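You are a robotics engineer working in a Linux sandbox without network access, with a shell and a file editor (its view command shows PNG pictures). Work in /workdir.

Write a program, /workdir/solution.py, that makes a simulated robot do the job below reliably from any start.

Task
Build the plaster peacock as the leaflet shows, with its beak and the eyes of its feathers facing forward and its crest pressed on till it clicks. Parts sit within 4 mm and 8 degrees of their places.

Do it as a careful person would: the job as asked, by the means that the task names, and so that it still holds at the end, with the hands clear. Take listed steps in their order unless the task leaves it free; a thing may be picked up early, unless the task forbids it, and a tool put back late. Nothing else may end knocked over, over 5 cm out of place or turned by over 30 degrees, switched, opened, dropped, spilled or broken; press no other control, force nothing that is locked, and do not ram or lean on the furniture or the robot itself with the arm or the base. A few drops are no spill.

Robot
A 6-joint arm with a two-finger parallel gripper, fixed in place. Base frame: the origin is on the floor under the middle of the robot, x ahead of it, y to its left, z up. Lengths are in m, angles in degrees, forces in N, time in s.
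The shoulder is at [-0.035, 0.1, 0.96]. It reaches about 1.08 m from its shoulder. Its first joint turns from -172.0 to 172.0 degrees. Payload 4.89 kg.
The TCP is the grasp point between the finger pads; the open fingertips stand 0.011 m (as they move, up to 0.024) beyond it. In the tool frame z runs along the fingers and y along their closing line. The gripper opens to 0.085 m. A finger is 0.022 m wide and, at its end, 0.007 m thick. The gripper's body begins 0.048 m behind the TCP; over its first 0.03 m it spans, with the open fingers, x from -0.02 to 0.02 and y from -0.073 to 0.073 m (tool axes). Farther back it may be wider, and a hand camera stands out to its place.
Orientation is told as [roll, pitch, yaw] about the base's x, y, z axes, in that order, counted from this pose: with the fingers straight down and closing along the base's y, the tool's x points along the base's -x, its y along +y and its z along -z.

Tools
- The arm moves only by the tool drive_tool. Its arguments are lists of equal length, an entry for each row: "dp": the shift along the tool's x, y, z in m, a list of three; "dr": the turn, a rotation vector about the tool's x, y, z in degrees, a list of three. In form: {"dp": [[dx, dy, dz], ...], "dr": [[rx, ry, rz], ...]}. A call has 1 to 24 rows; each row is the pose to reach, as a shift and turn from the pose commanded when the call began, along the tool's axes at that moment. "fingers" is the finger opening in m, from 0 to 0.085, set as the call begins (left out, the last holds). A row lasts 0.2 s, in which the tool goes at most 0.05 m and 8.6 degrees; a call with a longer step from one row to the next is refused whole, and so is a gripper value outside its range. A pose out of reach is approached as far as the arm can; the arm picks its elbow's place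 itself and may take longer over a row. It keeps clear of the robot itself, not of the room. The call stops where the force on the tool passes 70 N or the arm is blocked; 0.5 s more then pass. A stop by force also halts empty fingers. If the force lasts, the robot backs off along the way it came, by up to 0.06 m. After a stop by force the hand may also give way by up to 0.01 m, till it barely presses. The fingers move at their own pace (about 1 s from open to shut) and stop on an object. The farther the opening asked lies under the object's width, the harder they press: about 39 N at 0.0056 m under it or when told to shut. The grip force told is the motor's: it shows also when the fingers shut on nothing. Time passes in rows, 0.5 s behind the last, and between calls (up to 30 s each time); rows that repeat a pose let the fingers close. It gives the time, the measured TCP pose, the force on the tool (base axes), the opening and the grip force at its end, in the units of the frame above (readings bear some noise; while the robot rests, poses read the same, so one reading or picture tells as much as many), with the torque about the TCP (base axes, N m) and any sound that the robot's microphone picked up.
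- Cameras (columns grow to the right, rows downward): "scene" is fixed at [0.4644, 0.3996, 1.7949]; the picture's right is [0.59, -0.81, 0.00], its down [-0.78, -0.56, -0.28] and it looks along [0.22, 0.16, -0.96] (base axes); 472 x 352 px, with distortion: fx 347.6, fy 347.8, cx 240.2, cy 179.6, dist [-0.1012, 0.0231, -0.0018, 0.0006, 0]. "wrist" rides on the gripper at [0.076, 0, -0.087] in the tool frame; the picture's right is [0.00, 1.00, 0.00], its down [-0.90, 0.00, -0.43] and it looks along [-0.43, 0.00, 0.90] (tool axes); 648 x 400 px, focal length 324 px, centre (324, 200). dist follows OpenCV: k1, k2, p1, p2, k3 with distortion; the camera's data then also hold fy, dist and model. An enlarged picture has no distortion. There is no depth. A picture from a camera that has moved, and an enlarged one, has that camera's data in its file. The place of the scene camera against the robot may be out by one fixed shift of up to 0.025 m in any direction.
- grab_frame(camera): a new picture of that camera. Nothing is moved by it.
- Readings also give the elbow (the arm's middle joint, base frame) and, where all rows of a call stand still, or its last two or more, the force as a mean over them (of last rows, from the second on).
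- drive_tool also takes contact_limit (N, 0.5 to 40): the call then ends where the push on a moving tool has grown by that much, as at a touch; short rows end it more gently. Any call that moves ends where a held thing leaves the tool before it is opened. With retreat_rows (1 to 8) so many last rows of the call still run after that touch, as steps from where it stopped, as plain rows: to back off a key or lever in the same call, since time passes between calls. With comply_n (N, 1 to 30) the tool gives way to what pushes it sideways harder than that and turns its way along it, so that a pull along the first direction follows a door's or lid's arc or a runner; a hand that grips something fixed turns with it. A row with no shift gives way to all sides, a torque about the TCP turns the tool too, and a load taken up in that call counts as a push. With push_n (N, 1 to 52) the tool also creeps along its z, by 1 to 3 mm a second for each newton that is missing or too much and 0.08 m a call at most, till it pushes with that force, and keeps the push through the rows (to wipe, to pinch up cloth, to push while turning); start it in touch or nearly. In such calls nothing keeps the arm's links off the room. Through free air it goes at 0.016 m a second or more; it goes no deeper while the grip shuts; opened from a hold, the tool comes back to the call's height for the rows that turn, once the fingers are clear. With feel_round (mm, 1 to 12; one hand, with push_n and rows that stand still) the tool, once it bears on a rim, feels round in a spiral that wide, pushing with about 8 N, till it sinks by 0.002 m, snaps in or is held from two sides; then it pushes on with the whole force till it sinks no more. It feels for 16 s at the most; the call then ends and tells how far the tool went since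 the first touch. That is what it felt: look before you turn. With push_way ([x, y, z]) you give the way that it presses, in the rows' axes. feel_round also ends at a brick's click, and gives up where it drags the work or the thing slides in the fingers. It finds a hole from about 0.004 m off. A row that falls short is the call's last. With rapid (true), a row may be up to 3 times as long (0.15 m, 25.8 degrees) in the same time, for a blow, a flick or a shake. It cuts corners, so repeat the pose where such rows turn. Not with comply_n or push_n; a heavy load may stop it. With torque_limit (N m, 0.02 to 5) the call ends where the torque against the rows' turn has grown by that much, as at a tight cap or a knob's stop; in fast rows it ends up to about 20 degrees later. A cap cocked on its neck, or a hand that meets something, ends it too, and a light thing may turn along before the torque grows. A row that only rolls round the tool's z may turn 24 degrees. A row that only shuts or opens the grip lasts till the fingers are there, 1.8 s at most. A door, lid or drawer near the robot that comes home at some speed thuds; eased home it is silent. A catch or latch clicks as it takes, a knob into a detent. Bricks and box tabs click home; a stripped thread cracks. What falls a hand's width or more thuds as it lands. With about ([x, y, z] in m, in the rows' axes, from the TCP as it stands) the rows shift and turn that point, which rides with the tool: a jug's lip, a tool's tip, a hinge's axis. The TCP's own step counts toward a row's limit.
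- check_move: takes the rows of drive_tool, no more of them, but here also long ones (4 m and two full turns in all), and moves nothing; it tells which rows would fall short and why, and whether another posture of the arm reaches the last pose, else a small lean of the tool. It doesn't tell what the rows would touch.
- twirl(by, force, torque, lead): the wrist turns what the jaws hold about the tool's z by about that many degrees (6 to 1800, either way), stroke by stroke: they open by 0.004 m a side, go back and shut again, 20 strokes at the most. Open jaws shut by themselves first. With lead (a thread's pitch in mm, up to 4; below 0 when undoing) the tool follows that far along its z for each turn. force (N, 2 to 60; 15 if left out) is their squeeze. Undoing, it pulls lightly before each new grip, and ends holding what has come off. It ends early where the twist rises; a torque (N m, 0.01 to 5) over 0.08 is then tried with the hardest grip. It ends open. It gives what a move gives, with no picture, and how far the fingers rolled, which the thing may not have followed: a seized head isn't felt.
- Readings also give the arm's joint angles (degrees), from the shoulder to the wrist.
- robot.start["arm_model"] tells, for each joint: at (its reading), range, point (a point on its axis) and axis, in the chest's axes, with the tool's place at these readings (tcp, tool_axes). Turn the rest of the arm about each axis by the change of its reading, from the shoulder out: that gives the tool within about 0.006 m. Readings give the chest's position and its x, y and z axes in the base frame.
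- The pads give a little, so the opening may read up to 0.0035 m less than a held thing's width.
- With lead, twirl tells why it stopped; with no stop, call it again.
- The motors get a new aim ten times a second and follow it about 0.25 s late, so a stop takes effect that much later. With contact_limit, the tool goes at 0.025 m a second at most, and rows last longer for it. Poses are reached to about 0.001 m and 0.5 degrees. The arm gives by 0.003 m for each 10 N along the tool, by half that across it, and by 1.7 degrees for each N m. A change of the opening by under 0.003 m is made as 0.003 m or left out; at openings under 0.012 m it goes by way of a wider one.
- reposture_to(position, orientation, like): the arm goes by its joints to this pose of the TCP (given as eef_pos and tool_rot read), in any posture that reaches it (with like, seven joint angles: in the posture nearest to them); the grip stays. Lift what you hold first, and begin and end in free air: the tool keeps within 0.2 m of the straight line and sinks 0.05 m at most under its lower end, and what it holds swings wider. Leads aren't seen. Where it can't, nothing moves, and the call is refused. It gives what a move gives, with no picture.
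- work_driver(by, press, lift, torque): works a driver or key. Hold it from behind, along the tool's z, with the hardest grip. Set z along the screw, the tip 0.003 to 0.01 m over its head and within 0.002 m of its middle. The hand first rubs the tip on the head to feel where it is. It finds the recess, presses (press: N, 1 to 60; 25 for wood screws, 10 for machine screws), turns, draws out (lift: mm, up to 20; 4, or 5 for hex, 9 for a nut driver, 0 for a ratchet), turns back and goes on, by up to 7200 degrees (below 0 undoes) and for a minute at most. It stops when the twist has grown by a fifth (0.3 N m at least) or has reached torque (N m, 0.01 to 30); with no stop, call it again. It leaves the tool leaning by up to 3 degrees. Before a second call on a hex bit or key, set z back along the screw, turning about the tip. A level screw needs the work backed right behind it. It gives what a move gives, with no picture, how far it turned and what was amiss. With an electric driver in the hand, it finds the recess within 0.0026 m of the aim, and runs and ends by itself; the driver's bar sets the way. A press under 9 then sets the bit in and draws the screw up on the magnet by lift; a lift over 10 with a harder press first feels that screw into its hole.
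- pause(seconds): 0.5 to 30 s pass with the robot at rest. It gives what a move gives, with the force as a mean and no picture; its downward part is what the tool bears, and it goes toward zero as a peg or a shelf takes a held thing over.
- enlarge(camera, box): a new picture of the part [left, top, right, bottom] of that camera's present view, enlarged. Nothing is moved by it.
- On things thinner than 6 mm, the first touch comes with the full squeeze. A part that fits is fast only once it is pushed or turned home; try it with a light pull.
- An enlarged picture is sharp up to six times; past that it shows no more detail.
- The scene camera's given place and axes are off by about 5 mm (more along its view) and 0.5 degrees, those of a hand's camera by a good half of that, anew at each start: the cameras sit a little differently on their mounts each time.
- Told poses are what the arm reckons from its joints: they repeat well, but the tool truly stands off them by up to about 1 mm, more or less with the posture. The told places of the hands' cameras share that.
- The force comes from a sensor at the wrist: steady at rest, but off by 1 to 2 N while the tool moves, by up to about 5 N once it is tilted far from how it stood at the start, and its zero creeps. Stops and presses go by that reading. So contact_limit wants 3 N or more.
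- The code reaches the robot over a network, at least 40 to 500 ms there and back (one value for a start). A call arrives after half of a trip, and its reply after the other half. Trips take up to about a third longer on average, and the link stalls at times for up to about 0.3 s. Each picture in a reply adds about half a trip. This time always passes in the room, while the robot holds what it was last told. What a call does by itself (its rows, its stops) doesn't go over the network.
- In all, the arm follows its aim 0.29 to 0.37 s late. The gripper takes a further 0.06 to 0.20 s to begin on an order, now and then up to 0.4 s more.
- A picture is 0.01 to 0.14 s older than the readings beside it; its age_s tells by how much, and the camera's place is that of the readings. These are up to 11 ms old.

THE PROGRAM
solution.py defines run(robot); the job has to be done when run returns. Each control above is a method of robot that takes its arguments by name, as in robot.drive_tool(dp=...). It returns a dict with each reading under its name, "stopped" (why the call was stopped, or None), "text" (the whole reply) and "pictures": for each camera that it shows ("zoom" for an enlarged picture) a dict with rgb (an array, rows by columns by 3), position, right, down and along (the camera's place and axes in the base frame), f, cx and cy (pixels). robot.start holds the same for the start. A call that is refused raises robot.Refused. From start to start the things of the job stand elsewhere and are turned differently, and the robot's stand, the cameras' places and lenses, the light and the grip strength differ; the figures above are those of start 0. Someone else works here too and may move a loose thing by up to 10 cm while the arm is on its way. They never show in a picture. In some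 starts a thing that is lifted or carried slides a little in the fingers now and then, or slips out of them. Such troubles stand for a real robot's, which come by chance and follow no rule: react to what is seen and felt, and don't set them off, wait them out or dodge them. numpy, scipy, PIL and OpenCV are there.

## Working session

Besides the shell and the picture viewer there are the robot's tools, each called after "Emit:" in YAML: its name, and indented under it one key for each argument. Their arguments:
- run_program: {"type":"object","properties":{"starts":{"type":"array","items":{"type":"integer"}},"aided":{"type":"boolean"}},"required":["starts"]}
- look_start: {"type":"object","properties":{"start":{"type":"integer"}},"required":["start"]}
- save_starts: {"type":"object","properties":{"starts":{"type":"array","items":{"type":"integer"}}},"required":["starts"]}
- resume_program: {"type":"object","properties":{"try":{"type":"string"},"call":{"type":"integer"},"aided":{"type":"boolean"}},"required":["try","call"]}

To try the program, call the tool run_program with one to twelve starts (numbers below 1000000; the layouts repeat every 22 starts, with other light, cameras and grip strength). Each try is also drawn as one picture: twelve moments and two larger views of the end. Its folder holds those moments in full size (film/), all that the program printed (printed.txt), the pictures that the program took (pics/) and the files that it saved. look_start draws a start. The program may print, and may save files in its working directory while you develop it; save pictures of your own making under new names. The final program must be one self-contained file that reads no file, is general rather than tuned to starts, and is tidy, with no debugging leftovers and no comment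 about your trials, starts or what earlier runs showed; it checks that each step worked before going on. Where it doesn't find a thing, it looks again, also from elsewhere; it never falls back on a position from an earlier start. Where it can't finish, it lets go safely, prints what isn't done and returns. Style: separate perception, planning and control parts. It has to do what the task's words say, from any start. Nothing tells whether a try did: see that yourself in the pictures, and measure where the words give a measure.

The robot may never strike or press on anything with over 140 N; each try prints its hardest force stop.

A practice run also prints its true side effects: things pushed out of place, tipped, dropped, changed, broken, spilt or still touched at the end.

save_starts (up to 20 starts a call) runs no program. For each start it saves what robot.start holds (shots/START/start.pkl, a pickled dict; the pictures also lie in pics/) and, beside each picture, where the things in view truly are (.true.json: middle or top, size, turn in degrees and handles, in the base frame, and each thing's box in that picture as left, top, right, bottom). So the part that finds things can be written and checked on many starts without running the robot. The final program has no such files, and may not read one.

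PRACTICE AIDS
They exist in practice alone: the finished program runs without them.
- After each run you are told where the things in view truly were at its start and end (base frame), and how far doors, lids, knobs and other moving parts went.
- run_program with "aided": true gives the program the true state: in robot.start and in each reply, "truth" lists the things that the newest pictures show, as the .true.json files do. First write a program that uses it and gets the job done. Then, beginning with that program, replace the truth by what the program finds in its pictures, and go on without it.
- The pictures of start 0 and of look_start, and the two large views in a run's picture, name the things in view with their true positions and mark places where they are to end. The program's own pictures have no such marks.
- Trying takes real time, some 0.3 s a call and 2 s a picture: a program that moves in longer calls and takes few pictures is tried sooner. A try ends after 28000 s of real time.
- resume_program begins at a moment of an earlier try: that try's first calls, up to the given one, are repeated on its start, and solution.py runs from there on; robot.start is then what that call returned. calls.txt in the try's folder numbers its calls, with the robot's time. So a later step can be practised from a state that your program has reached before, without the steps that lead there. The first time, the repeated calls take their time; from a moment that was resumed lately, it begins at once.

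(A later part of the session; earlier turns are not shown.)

View /workdir/m0.png

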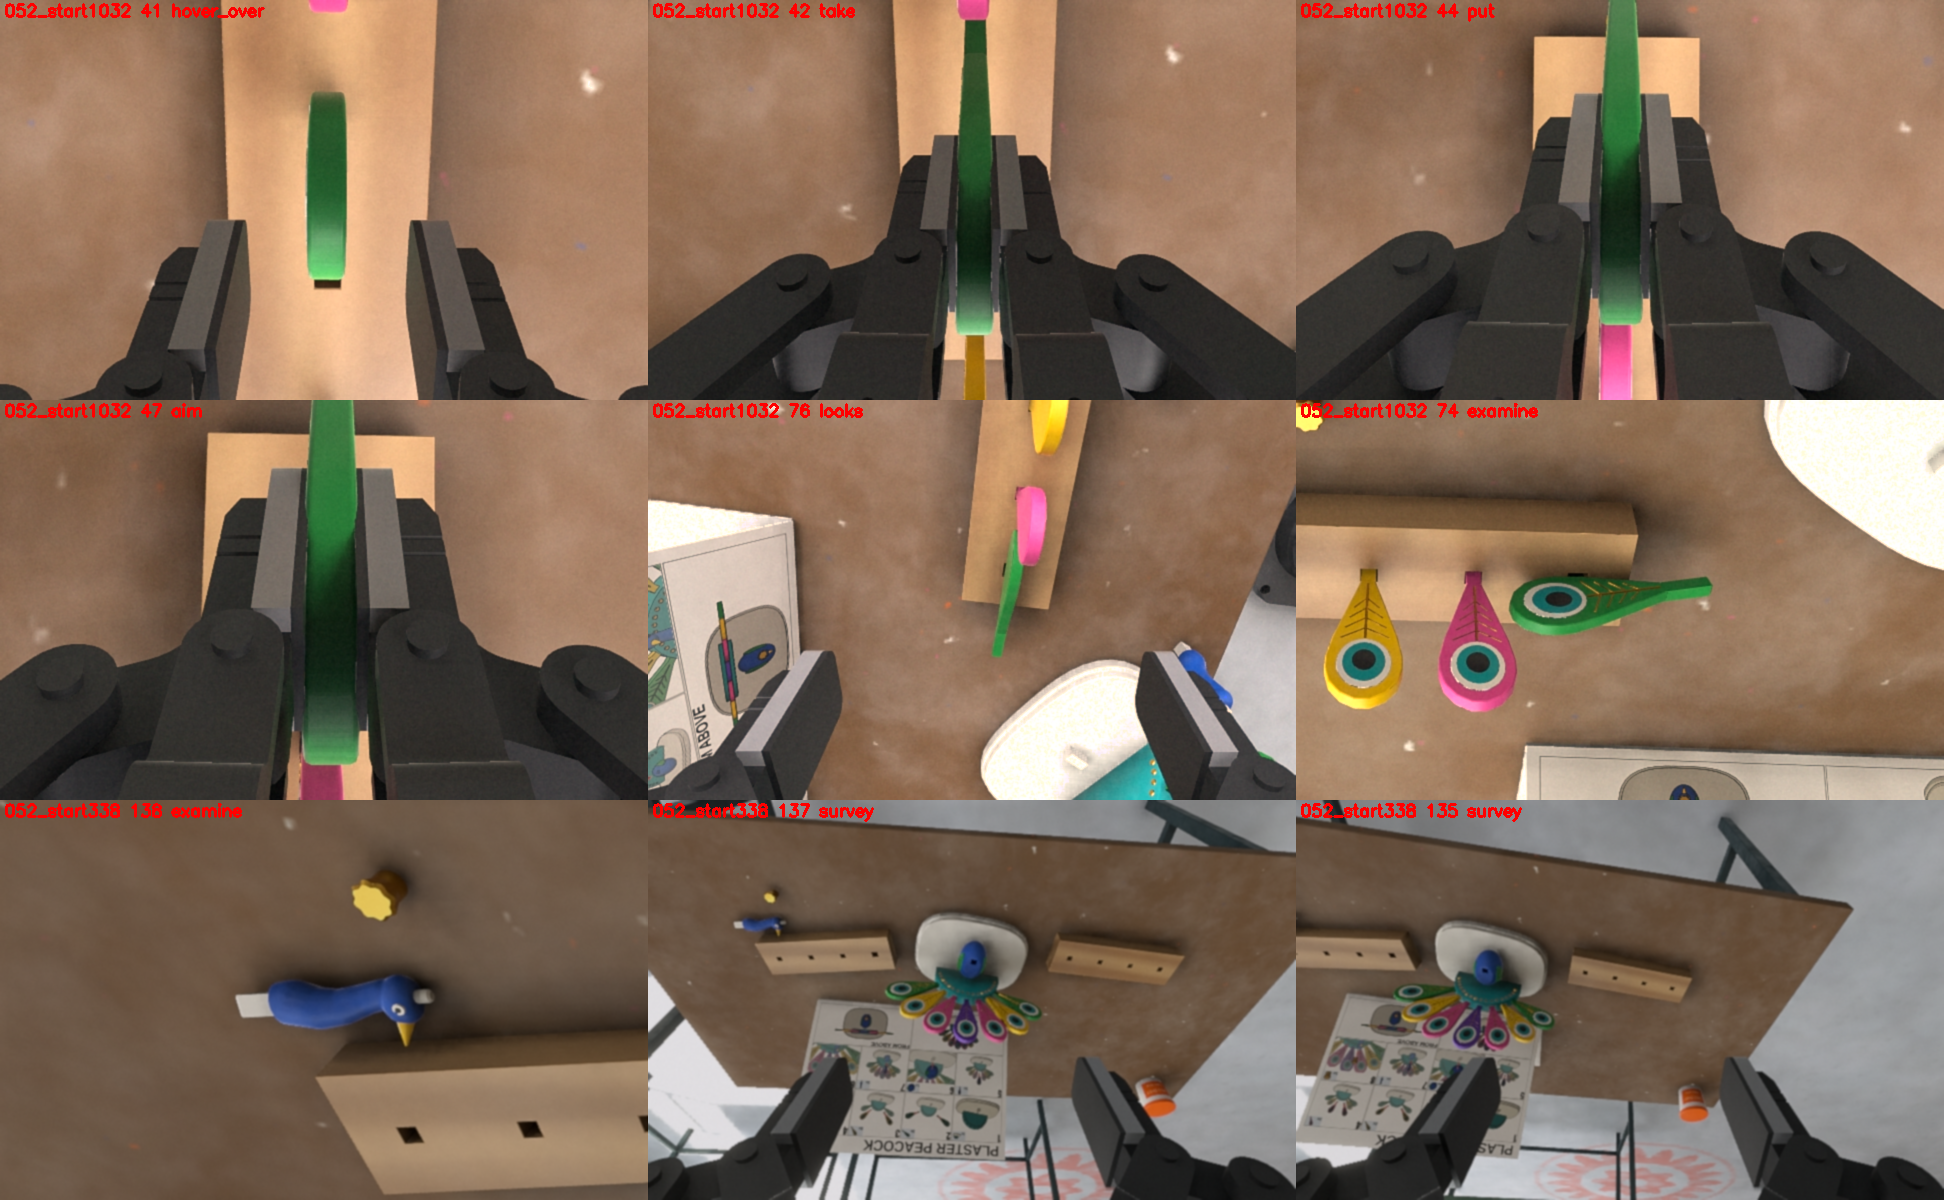

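```bash
cd /workdir && wc -l src/*.py && cat src/d2_grips.py
```

```text
   177 src/a_geometry.py
   236 src/b_kit.py
   261 src/c1_fit.py
    88 src/c2_world.py
   378 src/c3_find.py
   280 src/d1_motion.py
   448 src/d2_grips.py
    90 src/e_control.py
    70 src/f_rig.py
   210 src/g_scout.py
   195 src/h_hands.py
   137 src/i_job.py
  2570 total


# ============================================================================
# Planning: grips, and how to bring a part to its seat
# ============================================================================

STAND_OFF = 55 * MM
HOVER, AIM = 25 * MM, 7 * MM


class Grip:
    """The tool's pose in a thing's frame, the thing's width between the pads, and where they touch it (tool frame)."""

    def __init__(self, kind, tool, width, touch, cost):
        self.kind, self.tool, self.width, self.touch, self.cost = kind, tool, width, touch, cost
        self.opening, self.plan = min(width + 22 * MM, WIDEST), self

    def with_tool(self, tool):
        """The same grip as it has turned out in the hand."""
        grip = Grip(self.kind, tool, self.width, self.touch, self.cost)
        grip.plan = self.plan
        return grip

    @property
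    def slid(self):
        """How far the pads are from where they were planned, along the thing."""
        return abs((self.tool @ self.touch)[2, 3] - (self.plan.tool @ self.touch)[2, 3])

    def shows_peg(self):
        """Whether the camera has a good view of the thing's peg, if it has one."""
        camera = (self.tool @ CAMERA)[:3, 3]
        to_peg = unit(camera * (1, 1, 0)) * 3.5 * MM + UP * 2 * MM - camera
        depth = min(piece.ray_depths(camera, unit(to_peg)[None])[0] for piece in self.kind.pieces)
        in_view = unit(to_peg) @ (self.tool @ CAMERA)[:3, 2] > 0.92
        return not self.kind.pegged or (in_view and depth > np.linalg.norm(to_peg) - 12 * MM)

    def can_aim(self, room, pose, depth, margin=4 * MM):
        """Whether the camera can watch the thing's peg, if it has one, enter a seat."""
        eye = (pose @ shift(z=depth + AIM) @ self.tool @ CAMERA)[:3, 3]
        rim = unit((self.tool @ CAMERA)[:3, 3] * (1, 1, 0)) * 4 * MM + UP * (depth + AIM / 2)
        return not self.kind.pegged or (self.shows_peg and not room.hides(moved(pose, rim), eye, margin))

    def poses(self, pose, way_out):
        """Tool poses at a thing: gripping it, backed off from it, and drawing it out."""
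        tool = pose @ self.tool
        return [tool, rigid(position=way_out) @ tool, tool @ shift(z=-STAND_OFF),
                rigid(position=way_out / 2) @ tool, tool @ shift(z=-STAND_OFF / 2)]

    def clearances(self, room, poses):
        yield room.round_hand(poses[0], self.width)
        for tool in poses:
            yield room.round_hand(tool, self.opening)


@functools.lru_cache(maxsize=None)
def grips_of(kind):
    """All grips in which the pads close squarely on a pinch and nothing else of the hand touches."""
    grips = []
    for pinch, side in itertools.product(kind.pinches, (1, -1)):
        line = side * np.array(pinch.line, float)
        down = unit(line * line[2] - UP)
        base = rigid(np.c_[np.cross(line, down), line, down], np.array(pinch.middle) * MM)
        for angle, (rank, (x, z)) in itertools.product(range(-180, 180, 10), enumerate(pinch.spots)):
            tool = base @ turn("y", angle) @ shift(-x * MM, 0, -z * MM)
            local = moved(inverse(tool), kind.skin)
            between_pads = local[(abs(local[:, 0]) < 11 * MM) & (abs(local[:, 2] - 4 * MM) < 19 * MM), 1]
            width, offset = np.ptp(between_pads), (between_pads.max() + between_pads.min()) / 2
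            cost = pinch.cost + 0.1 * rank + 0.6 * min(abs(angle) / 45, 2) ** 2
            grip = Grip(kind, tool @ shift(y=offset), width, shift(x * MM, 0, z * MM), cost)
            local = local - (0, offset, 0)
            passing = np.vstack([local + UP * back for back in (0, 0.02, 0.04)])
            if (abs(offset) < 2 * MM and width < WIDEST - 10 * MM
                    and box_distances(local, hand_boxes(round(width, 3))[:, 2:]).min() > 1.5 * MM
                    and box_distances(passing, hand_boxes(round(grip.opening, 3))).min() > 4 * MM):
                grips.append(grip)
    return sorted(grips, key=lambda grip: grip.cost)


class Stop:
    """A pose in which a thing rests, on the table or in a seat."""

    def __init__(self, pose, seat=None, cost=0.0):
        self.pose, self.seat, self.cost = pose, seat, cost
        self.way_out = pose[:3, 2] * (seat.depth + HOVER) if seat else UP * 1.5 * HOVER


def berth_merit(room, grip, pose, way_out, least, slack=0.0):
    """How well the arm can grip a thing at a pose and draw it out; None if it keeps less than `least` off things."""
    downward = -pose[2, :3] @ grip.tool[:3, 2]
    if downward < 0.4 or room.over_table(pose @ grip.tool, grip.width) < least:
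        return None
    poses = grip.poses(pose, way_out)
    postures = list(itertools.takewhile(lambda joints: joints is not None, (joints_for(p, slack) for p in poses)))
    if len(postures) < len(poses) or np.ptp(postures, axis=0).max() > 60:
        return None
    free = AMPLE
    for clearance in itertools.chain(grip.clearances(room, poses), map(room.round_arm, poses[:3], postures)):
        free = min(free, clearance)
        if free < least:
            return None
    return min(free / (12 * MM), 1) + min(np.min(postures, axis=0)[2], 36) / 40 + downward


def can_lift(room, thing):
    """Whether nothing hangs over a loose thing."""
    heights = [] if thing.seat else np.arange(1.5 * HOVER, 0.13, 15 * MM)
    return all(room.round_thing(thing.kind, shift(z=height) @ thing.pose) > 4 * MM for height in heights)


Pick = namedtuple("Pick", "detours merit grip pose")
Slide = namedtuple("Slide", "grip poses blockers")


class Transfer:
    """Ways to bring a thing to one of the seats, if need be by putting it down and gripping it anew.

    Without seats the goal is any rest that keeps away from the things in `keep_free`.
    """

    def __init__(self, world, thing, seats=(), keep_free=()):
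        self.world, self.thing, self.keep_free = world, thing, list(keep_free)
        self.fallen = lean(thing.pose[:3, 2]) > 45
        self.room, self.berths = Room(world.without(thing), world.level), {}
        self.later_room = Room(world.without(thing) + self.keep_free, world.level)
        self.goals = self.uncovered(seats) if seats else self.rests

    def uncovered(self, seats):
        """Stops at those of the seats that no loose part lies across."""
        loose = [other for other in self.world.without(self.thing) if other.kind in PARTS and not other.seat]
        room = Room(loose, self.world.level)
        return [Stop(seat.pose, seat) for seat in seats if all(
            room.round_thing(self.thing.kind, seat.pose @ shift(z=height)) > 3 * MM
            for height in np.linspace(0, seat.depth + HOVER, 6))]

    def berth(self, grip, stop, taking=False):
        """The merit of a grip at a stop and the thing's pose there, or None."""
        if (grip, stop) not in self.berths:
            self.berths[grip, stop] = max(self._berths(grip, stop, taking), key=lambda berth: berth[0], default=None)
        return self.berths[grip, stop]

    def _berths(self, grip, stop, taking):
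        """The grip that the hand has, and one on a fallen thing, may come nearer to other things than the rest."""
        least, slack = (4 * MM, 0) if grip is grip.plan else (2 * MM, 3)
        if not stop.seat and not (self.world.stands(self.thing) if taking else lean(stop.pose[:3, 2]) < 5):
            least = MM
        if stop.seat and not taking and (stop.seat.host.kind is PLINTH and grip.cost > 1.9
                                         or not grip.plan.can_aim(self.room, stop.pose, stop.seat.depth, least)):
            return
        room = self.room if taking or stop.seat else self.later_room
        for pose in grip.kind.spun(stop.pose):
            merit = berth_merit(room, grip, pose, stop.way_out, least, slack)
            if merit is not None:
                yield merit - stop.cost, pose

    def rests(self):
        """Where the thing can be put down for a while: upright, or else lying if it is not upright now."""
        kind, world = self.thing.kind, self.world
        upright, *lying = kind.rests
        poses = [(turn("z", yaw) @ rest, 1) for rest in lying for yaw in range(0, 360, 30) if self.fallen]
        if kind.name == "feather":
            stops = self.uncovered(seat for seat in block_seats(world.things) if world.vacant(seat.pose, self.thing))
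        else:
            stops = []
            poses += [(turn("z", yaw) @ upright, 0) for yaw in range(0, 30 if kind.turned else 360, 30)]
        spots = free_spots(world, self.thing, self.keep_free) if poses else []
        return stops + [Stop(shift(x, y, world.level) @ pose, cost=cost + more) for x, y, cost in spots
                        for pose, more in poses]

    def stages(self):
        """The goals, then the rests that are one grip away from these, and so on."""
        stops = self.goals
        for _ in range(4 if self.fallen else 2):
            yield stops
            onward = (grip for grip in grips_of(self.thing.kind) if any(self.berth(grip, stop) for stop in stops))
            onward = list(itertools.islice(onward, 12 if stops is self.goals and not self.fallen else None))
            stops = [rest for rest in self.rests if any(self.berth(grip, rest) for grip in onward)]
        yield stops

    def best(self, offers):
        """From (merit, grip) pairs the best that leads on: how many rests it needs, its merit, grip and stop."""
        for detours, stops in enumerate(self.stages()):
            options = []
            for merit, grip in sorted(offers, key=lambda offer: -offer[0]):
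                berths = [(berth, stop) for stop in stops if (berth := self.berth(grip, stop))]
                if berths:
                    (there, pose), stop = max(berths, key=lambda pair: pair[0][0])
                    options.append((detours, merit + there, grip, Stop(pose, stop.seat)))
                if len(options) == 8:
                    break
            if options:
                return max(options, key=lambda option: option[1])
        return None

    def pick(self, avoid=()):
        """The best way from where the thing lies: rests needed, merit, grip, and the thing's pose for that grip."""
        here = Stop(self.thing.pose, self.thing.seat)
        offers = [(berth[0] - grip.cost - sum(grip is bad for bad in avoid), grip) for grip in grips_of(self.thing.kind)
                  if (berth := self.berth(grip, here, taking=True))]
        best = self.best(offers) if offers and can_lift(self.room, self.thing) else None
        return best and Pick(*best[:3], self.berth(best[2], here, taking=True)[1])

    def drop(self, grip):
        """The stop to bring the thing to in the grip that it has; any rest where none leads on."""
        best = self.best([(0, grip)]) or Transfer(self.world, self.thing, (), self.keep_free).best([(0, grip)])
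        return best and best[3]


def plan_press(world, crest):
    """How to set the shut fingertips on top of the crest, as upright as can be."""
    room = Room(world.without(crest), world.level)
    for tilt in (0, 10, 20):
        options = []
        for spin, side in itertools.product(range(0, 360, 15), (1, -1)):
            tool = standing(0, 0, CREST.corners[-1, 2], spin) @ turn("y", 180 + side * tilt) @ shift(z=-fingertip(0))
            grip = Grip(CREST, tool, 0.0, np.eye(4), 0.0)
            merit = berth_merit(room, grip, crest.pose, UP * HOVER, 4 * MM)
            options += [] if merit is None else [(merit, grip)]
        if options:
            return max(options, key=lambda option: option[0])[1]
    raise NoWay("there is no way to press the crest")


def blockers_of(world, thing, seats, keep_free):
    """The loose parts without any one of which the thing could be brought to one of the seats."""
    blockers = []
    for other in world.without(thing):
        if other.kind in PARTS and not world.built_in(other):
            emptier = copy.copy(world)
            emptier.things = world.without(other)
            blockers += [other] if Transfer(emptier, thing, seats, keep_free).pick() else []
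    return blockers


def stranded_parts(world):
    """The small parts that can be taken up now, but not once the steps before theirs are done."""
    site, built, stranded = world.one_of(PLINTH).pose, [], []
    for step, part in finished_layout():
        thing = next(iter(world.spares(step)), None)
        if thing and thing.kind.name != "feather" and not thing.seat:
            gone = {other.kind for other in built}
            room = Room([other for other in world.without(thing) if other.kind not in gone] + built, world.level)
            if not any(berth_merit(room, grip, pose, UP * HOVER, 7 * MM, -3) is not None
                       for grip in grips_of(thing.kind) for pose in thing.kind.spun(thing.pose)):
                stranded += [thing] if Transfer(world, thing, (), peacock_at(site)).pick() else []
        built.append(Thing(part.kind, site @ part.pose))
    return stranded


def layings(world, thing, grip, keep_free, tilts):
    """Poses on free parts of the table for a held thing, turned about the vertical and tilted about the pads."""
    room, spots = Room([], world.level), free_spots(world, thing, keep_free)
    for tilt, (x, y, _), yaw in itertools.product(tilts, spots, (0, 45, -45, 90, -90, 135, -135, 180)):
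        pose = thing.pose @ grip.tool @ turn("y", tilt) @ inverse(grip.tool)
        pose = standing(x, y, 0, yaw) @ rigid(position=-moved(pose, thing.kind.centre)) @ pose
        pose = thing.kind.laid(pose, world.level)
        if room.over_table(pose @ grip.tool, grip.width) > -5 * MM and joints_for(pose @ grip.tool) is not None:
            yield pose


def free_spots(world, thing, keep_free, count=3):
    """Roomy places on the table within easy reach: x, y and a cost."""
    room = world.table.room(world.without(thing) + keep_free)
    places = world.table.places().reshape(-1, 2)
    reach = np.linalg.norm(places - SHOULDER[:2], axis=1)
    costs = (12 * np.maximum(0.11 - room.ravel(), 0) + 8 * np.maximum(abs(reach - 0.66) - 0.14, 0)
             + 0.5 * np.linalg.norm(places - thing.middle[:2], axis=1))
    costs[room.ravel() < thing.kind.radius + 10 * MM] = np.inf
    spots = []
    while len(spots) < count and np.isfinite(costs.min()):
        spots.append((*places[costs.argmin()], costs.min()))
        costs[np.linalg.norm(places - spots[-1][:2], axis=1) < 0.12] = np.inf
    return spots


# ============================================================================
# Planning: where the plinth has to stand for the arm to reach all its seats
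# ============================================================================

def finished_layout():
    """All parts with their poses on the plinth, in the order of the steps."""
    poses, layout = {PLINTH: np.eye(4)}, []
    for step in STEPS:
        for place in step.places:
            poses[step.kind] = poses[step.host] @ place
            layout.append((step, Thing(step.kind, poses[step.kind])))
    return layout


def peacock_at(site):
    """The plinth and all its parts, as they would stand at a site."""
    return [Thing(PLINTH, site)] + [Thing(part.kind, site @ part.pose) for _, part in finished_layout()]


@functools.lru_cache(maxsize=None)
def seat_grips(index):
    """Good grips for a part of the finished layout that keep the hand off the earlier parts, with the part's pose."""
    layout = finished_layout()
    step, part = layout[index]
    earlier = [other for at, (its, other) in enumerate(layout) if at < index or (at > index and its is step)]
    room, found = Room(earlier + [Thing(PLINTH, np.eye(4))], 0.0), []
    for grip, pose in itertools.product(grips_of(step.kind), step.kind.spun(part.pose)[::2]):
        poses = grip.poses(pose, pose[:3, 2] * (step.depth + HOVER))
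        if grip.cost < 0.5 and grip.can_aim(room, pose, step.depth) and poses[0][2, 2] < -0.4 and all(
                clearance > 5 * MM for clearance in grip.clearances(room, poses)):
            found.append((grip, pose))
    return found[:24]


class Site:
    """Tells whether the rest of the peacock can be built with the plinth at a pose, and how to slide it there."""

    STRIDE, SWING, SPAN = 15 * MM, 10, 16

    def __init__(self, world, ignored=()):
        self.world, self.plinth = world, world.one_of(PLINTH)
        self.loose = [thing for thing in world.without(self.plinth, *ignored) if not world.built_in(thing)]
        self.tasks = []
        for index, (step, _) in enumerate(finished_layout()):
            if world.open_places(step):
                gone = {part.kind for _, part in finished_layout()[:index + 1]}
                gone -= {step.kind} if len(world.open_places(step)) > 1 else set()
                around = [thing for thing in self.loose if thing.kind not in gone]
                self.tasks.append((index, step, Room(around, world.level)))
        self.fallen = {}
        for thing in self.loose:
            if thing.kind in PARTS and not thing.seat and not world.stands(thing):
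                room = Room([other for other in self.loose if other is not thing], world.level)
                options = itertools.product(grips_of(thing.kind), thing.kind.spun(thing.pose))
                self.fallen[thing] = [(grip, pose) for grip, pose in options
                                      if berth_merit(room, grip, pose, UP * HOVER, 2 * MM) is not None]

    def frees(self, site, least):
        """Whether the plinth, with what is on it, leaves the hand room to take up what has fallen."""
        for thing, options in self.fallen.items():
            room = Room([Thing(part.kind, site @ inverse(self.plinth.pose) @ part.pose)
                         for part in [self.plinth] + self.world.riders(self.plinth)], self.world.level - AMPLE)
            if options and not (can_lift(room, thing) and any(
                    berth_merit(room, grip, pose, UP * HOVER, least) is not None
                    for grip, pose in options[::len(options) // 40 + 1])):
                return False
        return True

    def serves(self, site, least, slack):
        for task in list(self.tasks):
            index, step, room = task
            options = [(grip, site @ pose) for grip, pose in seat_grips(index)]
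            pose = options[0][1]
            way_out = pose[:3, 2] * (step.depth + HOVER)
            if (all(berth_merit(room, grip, at, way_out, least, slack) is None for grip, at in options) or
                    min(room.round_thing(step.kind, at) for at in (pose, rigid(position=way_out) @ pose)) < least):
                self.tasks.sort(key=lambda other: other is not task)
                return False
        return self.frees(site, least)

    def slide(self, least, slack, longest):
        """The grip and the plinth's poses on the shortest slide to a place that serves, or None."""
        table, start = self.world.table, self.plinth.pose
        if self.serves(start, least, slack):
            return None, [start]
        room, rim = table.room(self.loose), PLINTH.pieces[2].points
        rim = rim[rim[:, 2] == 0]

        def pose_of(state):
            return standing(*(start[:3, 3] + (state[0] * self.STRIDE, state[1] * self.STRIDE, 0)),
                            heading(start[:, 0]) + state[2] * self.SWING)

        def clearance(state):
            return table.look_up(room, moved(pose_of(state), rim)).min()

        shifts, swings = np.arange(-self.SPAN, self.SPAN + 1), np.arange(-18, 19)
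        offsets = np.stack(np.meshgrid(shifts, shifts, indexing="ij"), -1)[:, :, None] * self.STRIDE
        free = np.stack([table.look_up(room, moved(pose_of((0, 0, swing)), rim)[:, :2] + offsets).min(-1)
                         for swing in swings], -1)
        open_cells = free > np.clip(clearance((0, 0, 0)) - MM, 0, 9 * MM)
        open_cells.flat[free.size // 2] = True
        states = np.stack(np.meshgrid(shifts, shifts, swings, indexing="ij"), -1).reshape(-1, 3)
        lengths, parents = shortest_ways(open_cells, 1 + 60 * np.maximum(AMPLE - free, 0), len(states) // 2)
        around, built = Room(self.loose, self.world.level), self.world.riders(self.plinth)
        riders = [(thing.kind, inverse(start) @ thing.pose) for thing in built]
        grips = [grip for grip in grips_of(PLINTH)
                 if berth_merit(Room(built, self.world.level), grip, start, UP * MM, 4 * MM, 30) is not None]
        for node in np.argsort(lengths):
            if lengths[node] * self.STRIDE > longest or not grips:
                return None
            if node == len(states) // 2 or states[node, :2].sum() % 2 or free.flat[node] < 9 * MM:
                continue
            if self.serves(pose_of(states[node]), least, slack):
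                way = traced_back(parents, node)
                poses = [pose_of(state) for state in straightened(
                    states[way], lambda state: clearance(state) >= min(free.flat[way].min(), 15 * MM) - 0.5 * MM)]
                if all(around.round_thing(kind, pose @ place) > 8 * MM for pose in poses for kind, place in riders):
                    grip = next((grip for grip in grips if can_slide(around, grip, poses)), None)
                    if grip:
                        return grip, poses
        return None


def shortest_ways(open_cells, weights, source):
    """Dijkstra's lengths and parents over the open cells of a grid."""
    numbers = np.arange(open_cells.size).reshape(open_cells.shape)
    padded = np.pad(np.where(open_cells, numbers, -1), 1, constant_values=-1)
    links = []
    for step in itertools.product((-1, 0, 1), repeat=3):
        others = np.roll(padded, step, (0, 1, 2))[1:-1, 1:-1, 1:-1]
        linked = open_cells & (others >= 0) & any(step)
        links.append((weights[linked] * np.linalg.norm(step), others[linked], numbers[linked]))
    costs, sources, targets = map(np.concatenate, zip(*links))
    return dijkstra(coo_matrix((costs, (sources, targets)), (numbers.size,) * 2).tocsr(),
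                    indices=source, return_predecessors=True)


def straightened(way, allowed):
    """States half a cell apart along a way through a grid, with its corners cut where that is allowed."""
    states, at = [way[0]], 0
    while at < len(way) - 1:
        for to in range(len(way) - 1, at, -1):
            line = np.linspace(way[at], way[to], 2 * abs(way[to] - way[at]).max() + 1)[1:]
            if to == at + 1 or all(map(allowed, line)):
                break
        states.extend(line)
        at = to
    return states


def can_slide(room, grip, poses):
    tools = [pose @ grip.tool for pose in poses]
    if any(berth_merit(room, grip, pose, UP * 5 * MM, 6 * MM) is None for pose in (poses[0], poses[-1])):
        return False
    postures = [joints_for(tool) for tool in tools]
    return (all(joints is not None for joints in postures) and abs(np.diff(postures, axis=0)).max() < 30
            and all(room.round_robot(joints, grip.width) > 5 * MM for joints in postures)
            and Room([], room.level).round_hand(tools[0], grip.opening) > 5 * MM)


def plan_slide(world):
    """The grip, the plinth's poses on its way, and the parts to clear away first; None if all can or must stay."""
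    if Site(world).serves(world.one_of(PLINTH).pose, 6 * MM, 0):
        return None
    small = [thing for thing in world.things if thing.kind in (BODY, NECK, CREST) and not thing.seat]
    for least, slack, longest in ((11 * MM, -6, 0.3), (8 * MM, -2, 0.7)):
        for count in range(len(small) + 1):
            for ignored in itertools.combinations(small, count):
                slide = Site(world, ignored).slide(least, slack, longest)
                if slide:
                    return Slide(*slide, list(ignored))
    return None
```

```bash
cd /workdir && cat src/h_hands.py
```

```text
# ============================================================================
# The job: handling things
# ============================================================================

NUDGES = [(0, 0), (0, 0), (1.2, 0), (-1.2, 0), (0, 1.2), (0, -1.2), (2.4, 0.5), (-2.4, -0.5), (2, -1.2), (-2, 1.2)]
BESIDE = (0, 4)


class Hands:
    """Takes things up, plugs them in, sets them down and slides the plinth."""

    def __init__(self, rig, scout):
        self.rig, self.arm, self.world, self.scout = rig, rig.arm, rig.world, scout
        self.failed_grips = []

    def hover_over(self, thing, grip):
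        """Stands off from a thing and looks; tells whether all is still as planned."""
        before = thing.pose
        self.rig.go(thing.pose @ grip.tool @ shift(z=-STAND_OFF), grip.opening)
        picture = self.rig.look()
        if self.scout.glance(picture):
            return False
        if thing.seat and thing.seat.host.kind is BLOCK:
            self.scout.confirm(thing.seat.host, picture)
        self.scout.confirm(thing, picture if thing.kind is PLINTH else self.rig.look(thing.window()))
        return (np.linalg.norm(thing.middle - moved(before, thing.kind.centre)) < 4 * MM
                and gap(before, thing.pose)[1] < 5)

    def close_on(self, thing, grip):
        arm, tool = self.arm, thing.pose @ grip.tool
        arm.line(tool @ shift(z=-0.85 * STAND_OFF))
        if not self.rig.nose(tool, 5 * MM, 5):
            arm.line(tool)
        reached = gap(arm.pose, tool)[0] < 3 * MM
        if reached:
            arm.pinch(grip.width)
        if not reached or arm.squeeze < FIRM or not -7 * MM < arm.width - grip.width < 2 * MM:
            self.failed_grips.append(grip)
            self.let_go(grip)
            raise Trouble(f"the fingers got no proper hold of the {thing}")

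    def let_go(self, grip):
        self.arm.fingers(grip.opening)
        self.rig.held = None
        self.arm.line(self.arm.pose @ shift(z=-STAND_OFF), 8 * MM)

    def take(self, thing, seats, keep_free):
        """Picks a thing up in a grip that leads to one of the seats, or to a rest if none are given."""
        for _ in range(4):
            pick = Transfer(self.world, thing, seats, keep_free).pick(self.failed_grips)
            if not pick:
                raise NoWay(f"there is no way to take the {thing}")
            thing.pose = pick.pose
            if self.hover_over(thing, pick.grip):
                break
        else:
            raise Trouble(f"the place of the {thing} is unclear")
        self.close_on(thing, pick.grip)
        rig, way_out = self.rig, Stop(thing.pose, thing.seat).way_out
        rig.held, rig.grip, thing.seat = thing, pick.grip, None
        self.arm.clicked &= thing.kind is not CREST
        lifted = rigid(position=way_out) @ self.arm.pose
        if rig.nose(lifted, 5 * MM, 8) and rig.nose(lifted, 3 * MM, 12):
            self.failed_grips.append(pick.grip)
            self.let_go(pick.grip)
            raise Trouble(f"the {thing} does not come free")
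        self.scout.gauge(rig.look(thing.window()), known=False)

    def put(self, seats, keep_free):
        """Brings the held thing to one of the seats, or to a rest where it can be gripped anew."""
        rig, thing = self.rig, self.rig.held
        for _ in range(4):
            grip = rig.grip
            stop = Transfer(self.world, thing, seats, keep_free).drop(grip)
            if not stop:
                raise NoWay(f"there is no way to put the {thing} down")
            spin = stop.seat and inverse(stop.seat.pose) @ stop.pose
            rig.go(rigid(position=stop.way_out) @ stop.pose @ grip.tool)
            picture = rig.look()
            changed = self.scout.glance(picture)
            self.scout.gauge(rig.look(thing.window()))
            if stop.seat:
                self.scout.confirm(stop.seat.host, picture)
            far, angle = gap(grip.tool, rig.grip.tool)
            if not changed and far < 5 * MM and angle < 5:
                break
        if stop.seat:
            self.plug(stop.seat, spin)
        else:
            self.set_down(stop.pose)

    def set_down(self, pose):
        """The neck is set down leaning forward a little, since from a backward lean it rocks over onto its beak."""
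        rig, thing = self.rig, self.rig.held
        tool = pose @ turn("x", 1.2 if thing.kind is NECK and lean(pose[:3, 2]) < 5 else 0) @ rig.grip.tool
        if not rig.nose(shift(z=5 * MM) @ tool, 4 * MM, 3) and not rig.nose(shift(z=-18 * MM) @ tool, 1.3 * MM, 3):
            rig.nose(shift(z=HOVER) @ tool, 5 * MM, 8)
            raise Trouble(f"the {thing} did not meet the table")
        thing.pose = pose
        self.let_go(rig.grip)

    def lay_down(self, keep_free, tilts=(0,)):
        """Lowers the held thing onto a free part of the table, as it hangs or tilted so that it tips over."""
        rig, thing = self.rig, self.rig.held
        for pose in layings(self.world, thing, rig.grip, keep_free, tilts):
            if list(rig.views([shift(z=HOVER) @ pose @ rig.grip.tool])):
                return self.set_down(pose)
        raise NoWay(f"there is no room to lay the {thing} down")

    def plug(self, seat, spin):
        """Steers the held thing into a seat by eye and by touch, pushes it home and lets go."""
        rig, thing = self.rig, self.rig.held

        def tool_for(height, nudge=(0, 0)):
            return seat.pose @ spin @ shift(nudge[0] * MM, nudge[1] * MM, height) @ rig.grip.tool

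        def height():
            return (inverse(seat.pose) @ thing.pose)[2, 3]

        def lift(distance):
            return rigid(position=seat.pose[:3, 2] * distance)

        def aim(firm):
            mouth = moved(seat.pose, box_corners((-0.02, -0.02, seat.depth), (0.02, 0.02, seat.depth)))
            picture = rig.look(np.r_[thing.window(4 * MM), mouth])
            self.scout.gauge(picture, firm=firm)
            self.scout.confirm(seat.host, picture)

        def lower(nudge):
            rig.nose(tool_for(seat.depth + 3 * MM, nudge), 2 * MM, 4)
            rig.nose(tool_for(-6 * MM, nudge), 1.2 * MM, 5)

        def rise_from_rim():
            rig.adopt(lift(seat.depth - height()) @ thing.pose)
            rig.nose(lift(5 * MM) @ self.arm.pose, 2 * MM, 8)
            aim(firm=True)

        try:
            rig.nose(tool_for(seat.depth + AIM), 4 * MM, 4)
            aim(firm=False)
            if thing.kind.name == "feather" and rig.grip.slid > 3 * MM:  # Its length is hard to see; it is felt.
                rig.nose(tool_for(seat.depth + AIM, BESIDE), 2 * MM, 4)
                lower(BESIDE)
                if height() > 0.45 * seat.depth:
                    rise_from_rim()
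            for nudge in NUDGES:
                lower(nudge)
                if height() < 0.62 * seat.depth:
                    break
                rise_from_rim()
            else:
                raise Trouble(f"the {thing} does not find its seat")
            rig.nose(lift(-max(height(), 0) - 3 * MM) @ self.arm.pose, 0.8 * MM, 7)
        except Trouble:
            if rig.held:
                rig.nose(lift(seat.depth + HOVER - height()) @ self.arm.pose, 4 * MM, 12)
            raise
        thing.seat = seat
        self.let_go(rig.grip)
        if seat.host.kind is BLOCK:
            self.scout.review(thing)
        else:
            self.scout.inspect([thing])

    def press(self, crest):
        """Presses the crest down with the shut fingertips, ever harder, till it clicks."""
        rig, arm = self.rig, self.arm
        grip = plan_press(self.world, crest)
        tool, down = crest.pose @ grip.tool, -crest.home()[:3, 2]
        rig.go(tool @ shift(z=-STAND_OFF), WIDEST / 2)
        arm.fingers(0.0)
        try:
            arm.line(rigid(position=-down * 12 * MM) @ tool)
            for force in (5, 14, 20, 27, 35):
                if not rig.nose(rigid(position=down * (6 + force / 2) * MM) @ tool, MM, force) or arm.clicked:
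                    break
        finally:
            arm.line(rigid(position=-down * 2 * HOVER) @ tool, 8 * MM)
        if not arm.clicked:
            raise Trouble("the crest did not click")

    def slide_plinth(self, grip, poses):
        """Slides the plinth over the table through the poses."""
        plinth = self.world.one_of(PLINTH)
        if not self.hover_over(plinth, grip):
            return
        self.close_on(plinth, grip)
        held_up = self.arm.follow([shift(z=MM) @ pose @ grip.tool for pose in poses + poses[-1:]], contact_limit=16)
        self.world.put(plinth, self.arm.pose @ inverse(grip.tool))
        self.let_go(grip)
        self.scout.locate_plinth()
        if held_up:
            raise Trouble("the plinth did not slide freely")
```

```bash
cd /workdir && cat src/i_job.py
```

```text
# ============================================================================
# The job: the leaflet's steps
# ============================================================================

@contextlib.contextmanager
def reported():
    try:
        yield
    except Trouble as trouble:
        print(f"Trouble: {trouble}.")


class Job:
    """Does what the state of the build calls for next; after any trouble it looks at everything anew."""

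    MOST_ACTIONS, MOST_TROUBLES = 90, 14

    def __init__(self, robot):
        self.scene, self.rig = robot.start["pictures"]["scene"], Rig(robot)
        self.world, self.scout = self.rig.world, Scout(self.rig)
        self.hands = Hands(self.rig, self.scout)
        self.site_ready, self.clearing, self.fumbles = False, None, 0

    def build(self):
        """Tells whether the peacock stands finished and has been looked over."""
        troubles, informed = 0, False
        for _ in range(self.MOST_ACTIONS):
            try:
                if not informed:
                    self.take_stock()
                    informed = True
                if self.world.open_steps():
                    self.advance(self.world.open_steps()[0])
                    continue
                if not self.rig.arm.clicked:
                    self.hands.press(self.world.one_of(CREST))
                self.scout.inspect(self.world.riders(self.world.one_of(PLINTH)))
                if not self.world.open_steps():
                    return True
                informed = not self.scout.missing()
            except Trouble as trouble:
                print(f"Trouble: {trouble}.")
                troubles, informed = troubles + 1, False
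                self.fumbles += bool(self.rig.held)
                if troubles > self.MOST_TROUBLES:
                    break
        return False

    def take_stock(self):
        plinth = self.world.one_of(PLINTH)
        if plinth:
            self.scout.locate_plinth()
            if self.world.riders(plinth):
                self.scout.inspect(self.world.riders(plinth))
        else:
            self.scout.first_look(self.scene)
        self.scout.survey()
        self.site_ready = False

    def advance(self, step):
        """Does one thing toward a step."""
        world, held = self.world, self.rig.held
        seats = [Seat(world.one_of(step.host), place, step.depth) for place in world.open_places(step)]
        keep_free = peacock_at(world.one_of(PLINTH).pose)
        if not held:
            self.clearing, self.fumbles = None, 0
            if self.site_ready:
                self.fetch(step, seats, keep_free)
            else:
                self.prepare_site()
        elif self.fumbles > 2:
            self.hands.lay_down(keep_free)
        elif self.clearing or self.fumbles == 2 or held.kind is not step.kind:
            self.hands.put((), self.clearing or keep_free)
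        else:
            self.hands.put([seat for seat in seats if world.vacant(seat.pose)], keep_free)

    def prepare_site(self):
        """Slides the plinth to where the arm reaches all its seats, after clearing away what is in the way."""
        slide = plan_slide(self.world)
        stranded = not slide and stranded_parts(self.world)
        if stranded:
            self.clear_away(stranded, peacock_at(self.world.one_of(PLINTH).pose))
        elif not slide:
            self.site_ready = True
        elif slide.blockers:
            self.clear_away(slide.blockers, [Thing(PLINTH, pose) for pose in slide.poses] + peacock_at(slide.poses[-1]))
        else:
            self.hands.slide_plinth(slide.grip, slide.poses)

    def clear_away(self, blockers, keep_free):
        movable = [thing for thing in blockers if Transfer(self.world, thing, (), keep_free).pick()]
        self.hands.take((movable or blockers)[0], (), keep_free)
        self.clearing = keep_free

    def fetch(self, step, seats, keep_free):
        """Takes up the best part for a step, or else something that keeps the hand from it."""
        world, spares = self.world, self.world.spares(step)
        if not spares:
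            raise Trouble(f"no {Thing(step.kind, None)} is to be seen")
        for thing in spares:
            if world.riders(thing):
                return self.clear_away(world.riders(thing)[-1:], keep_free)
        choices = []
        for thing in spares:
            vacant = [seat for seat in seats if world.vacant(seat.pose, thing)]
            pick = Transfer(world, thing, vacant, keep_free).pick(self.hands.failed_grips)
            choices += [((not thing.seat, -pick.detours, pick.merit), thing, vacant)] if pick else []
        if choices:
            _, thing, vacant = max(choices, key=lambda choice: choice[0])
            return self.hands.take(thing, vacant, keep_free)
        blockers = blockers_of(world, spares[0], seats, keep_free)
        if blockers:
            return self.clear_away(blockers, keep_free + spares)
        if not spares[0].seat and not world.stands(spares[0]):
            self.hands.take(spares[0], (), keep_free)
            self.hands.lay_down(keep_free, tilts=(55, -55, 0))
        raise NoWay(f"there is no way to bring the {spares[0]} to its place as it lies")

    def withdraw(self):
        """Puts down what is still held and takes the hand up and away."""
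        for way in (functools.partial(self.hands.put, ()), self.hands.lay_down, self.hands.lay_down):
            with reported():
                if self.rig.held:
                    way([])
        with reported():
            next(self.rig.views(overviews(self.scout.azimuth, self.world.level)), None)


def run(robot):
    job = Job(robot)
    done = job.build()
    job.withdraw()
    left = [str(Thing(step.kind, None)) for step in job.world.open_steps()]
    print("The peacock is built." if done else f"Not done: {', '.join(left) or 'the last check'}.")
```

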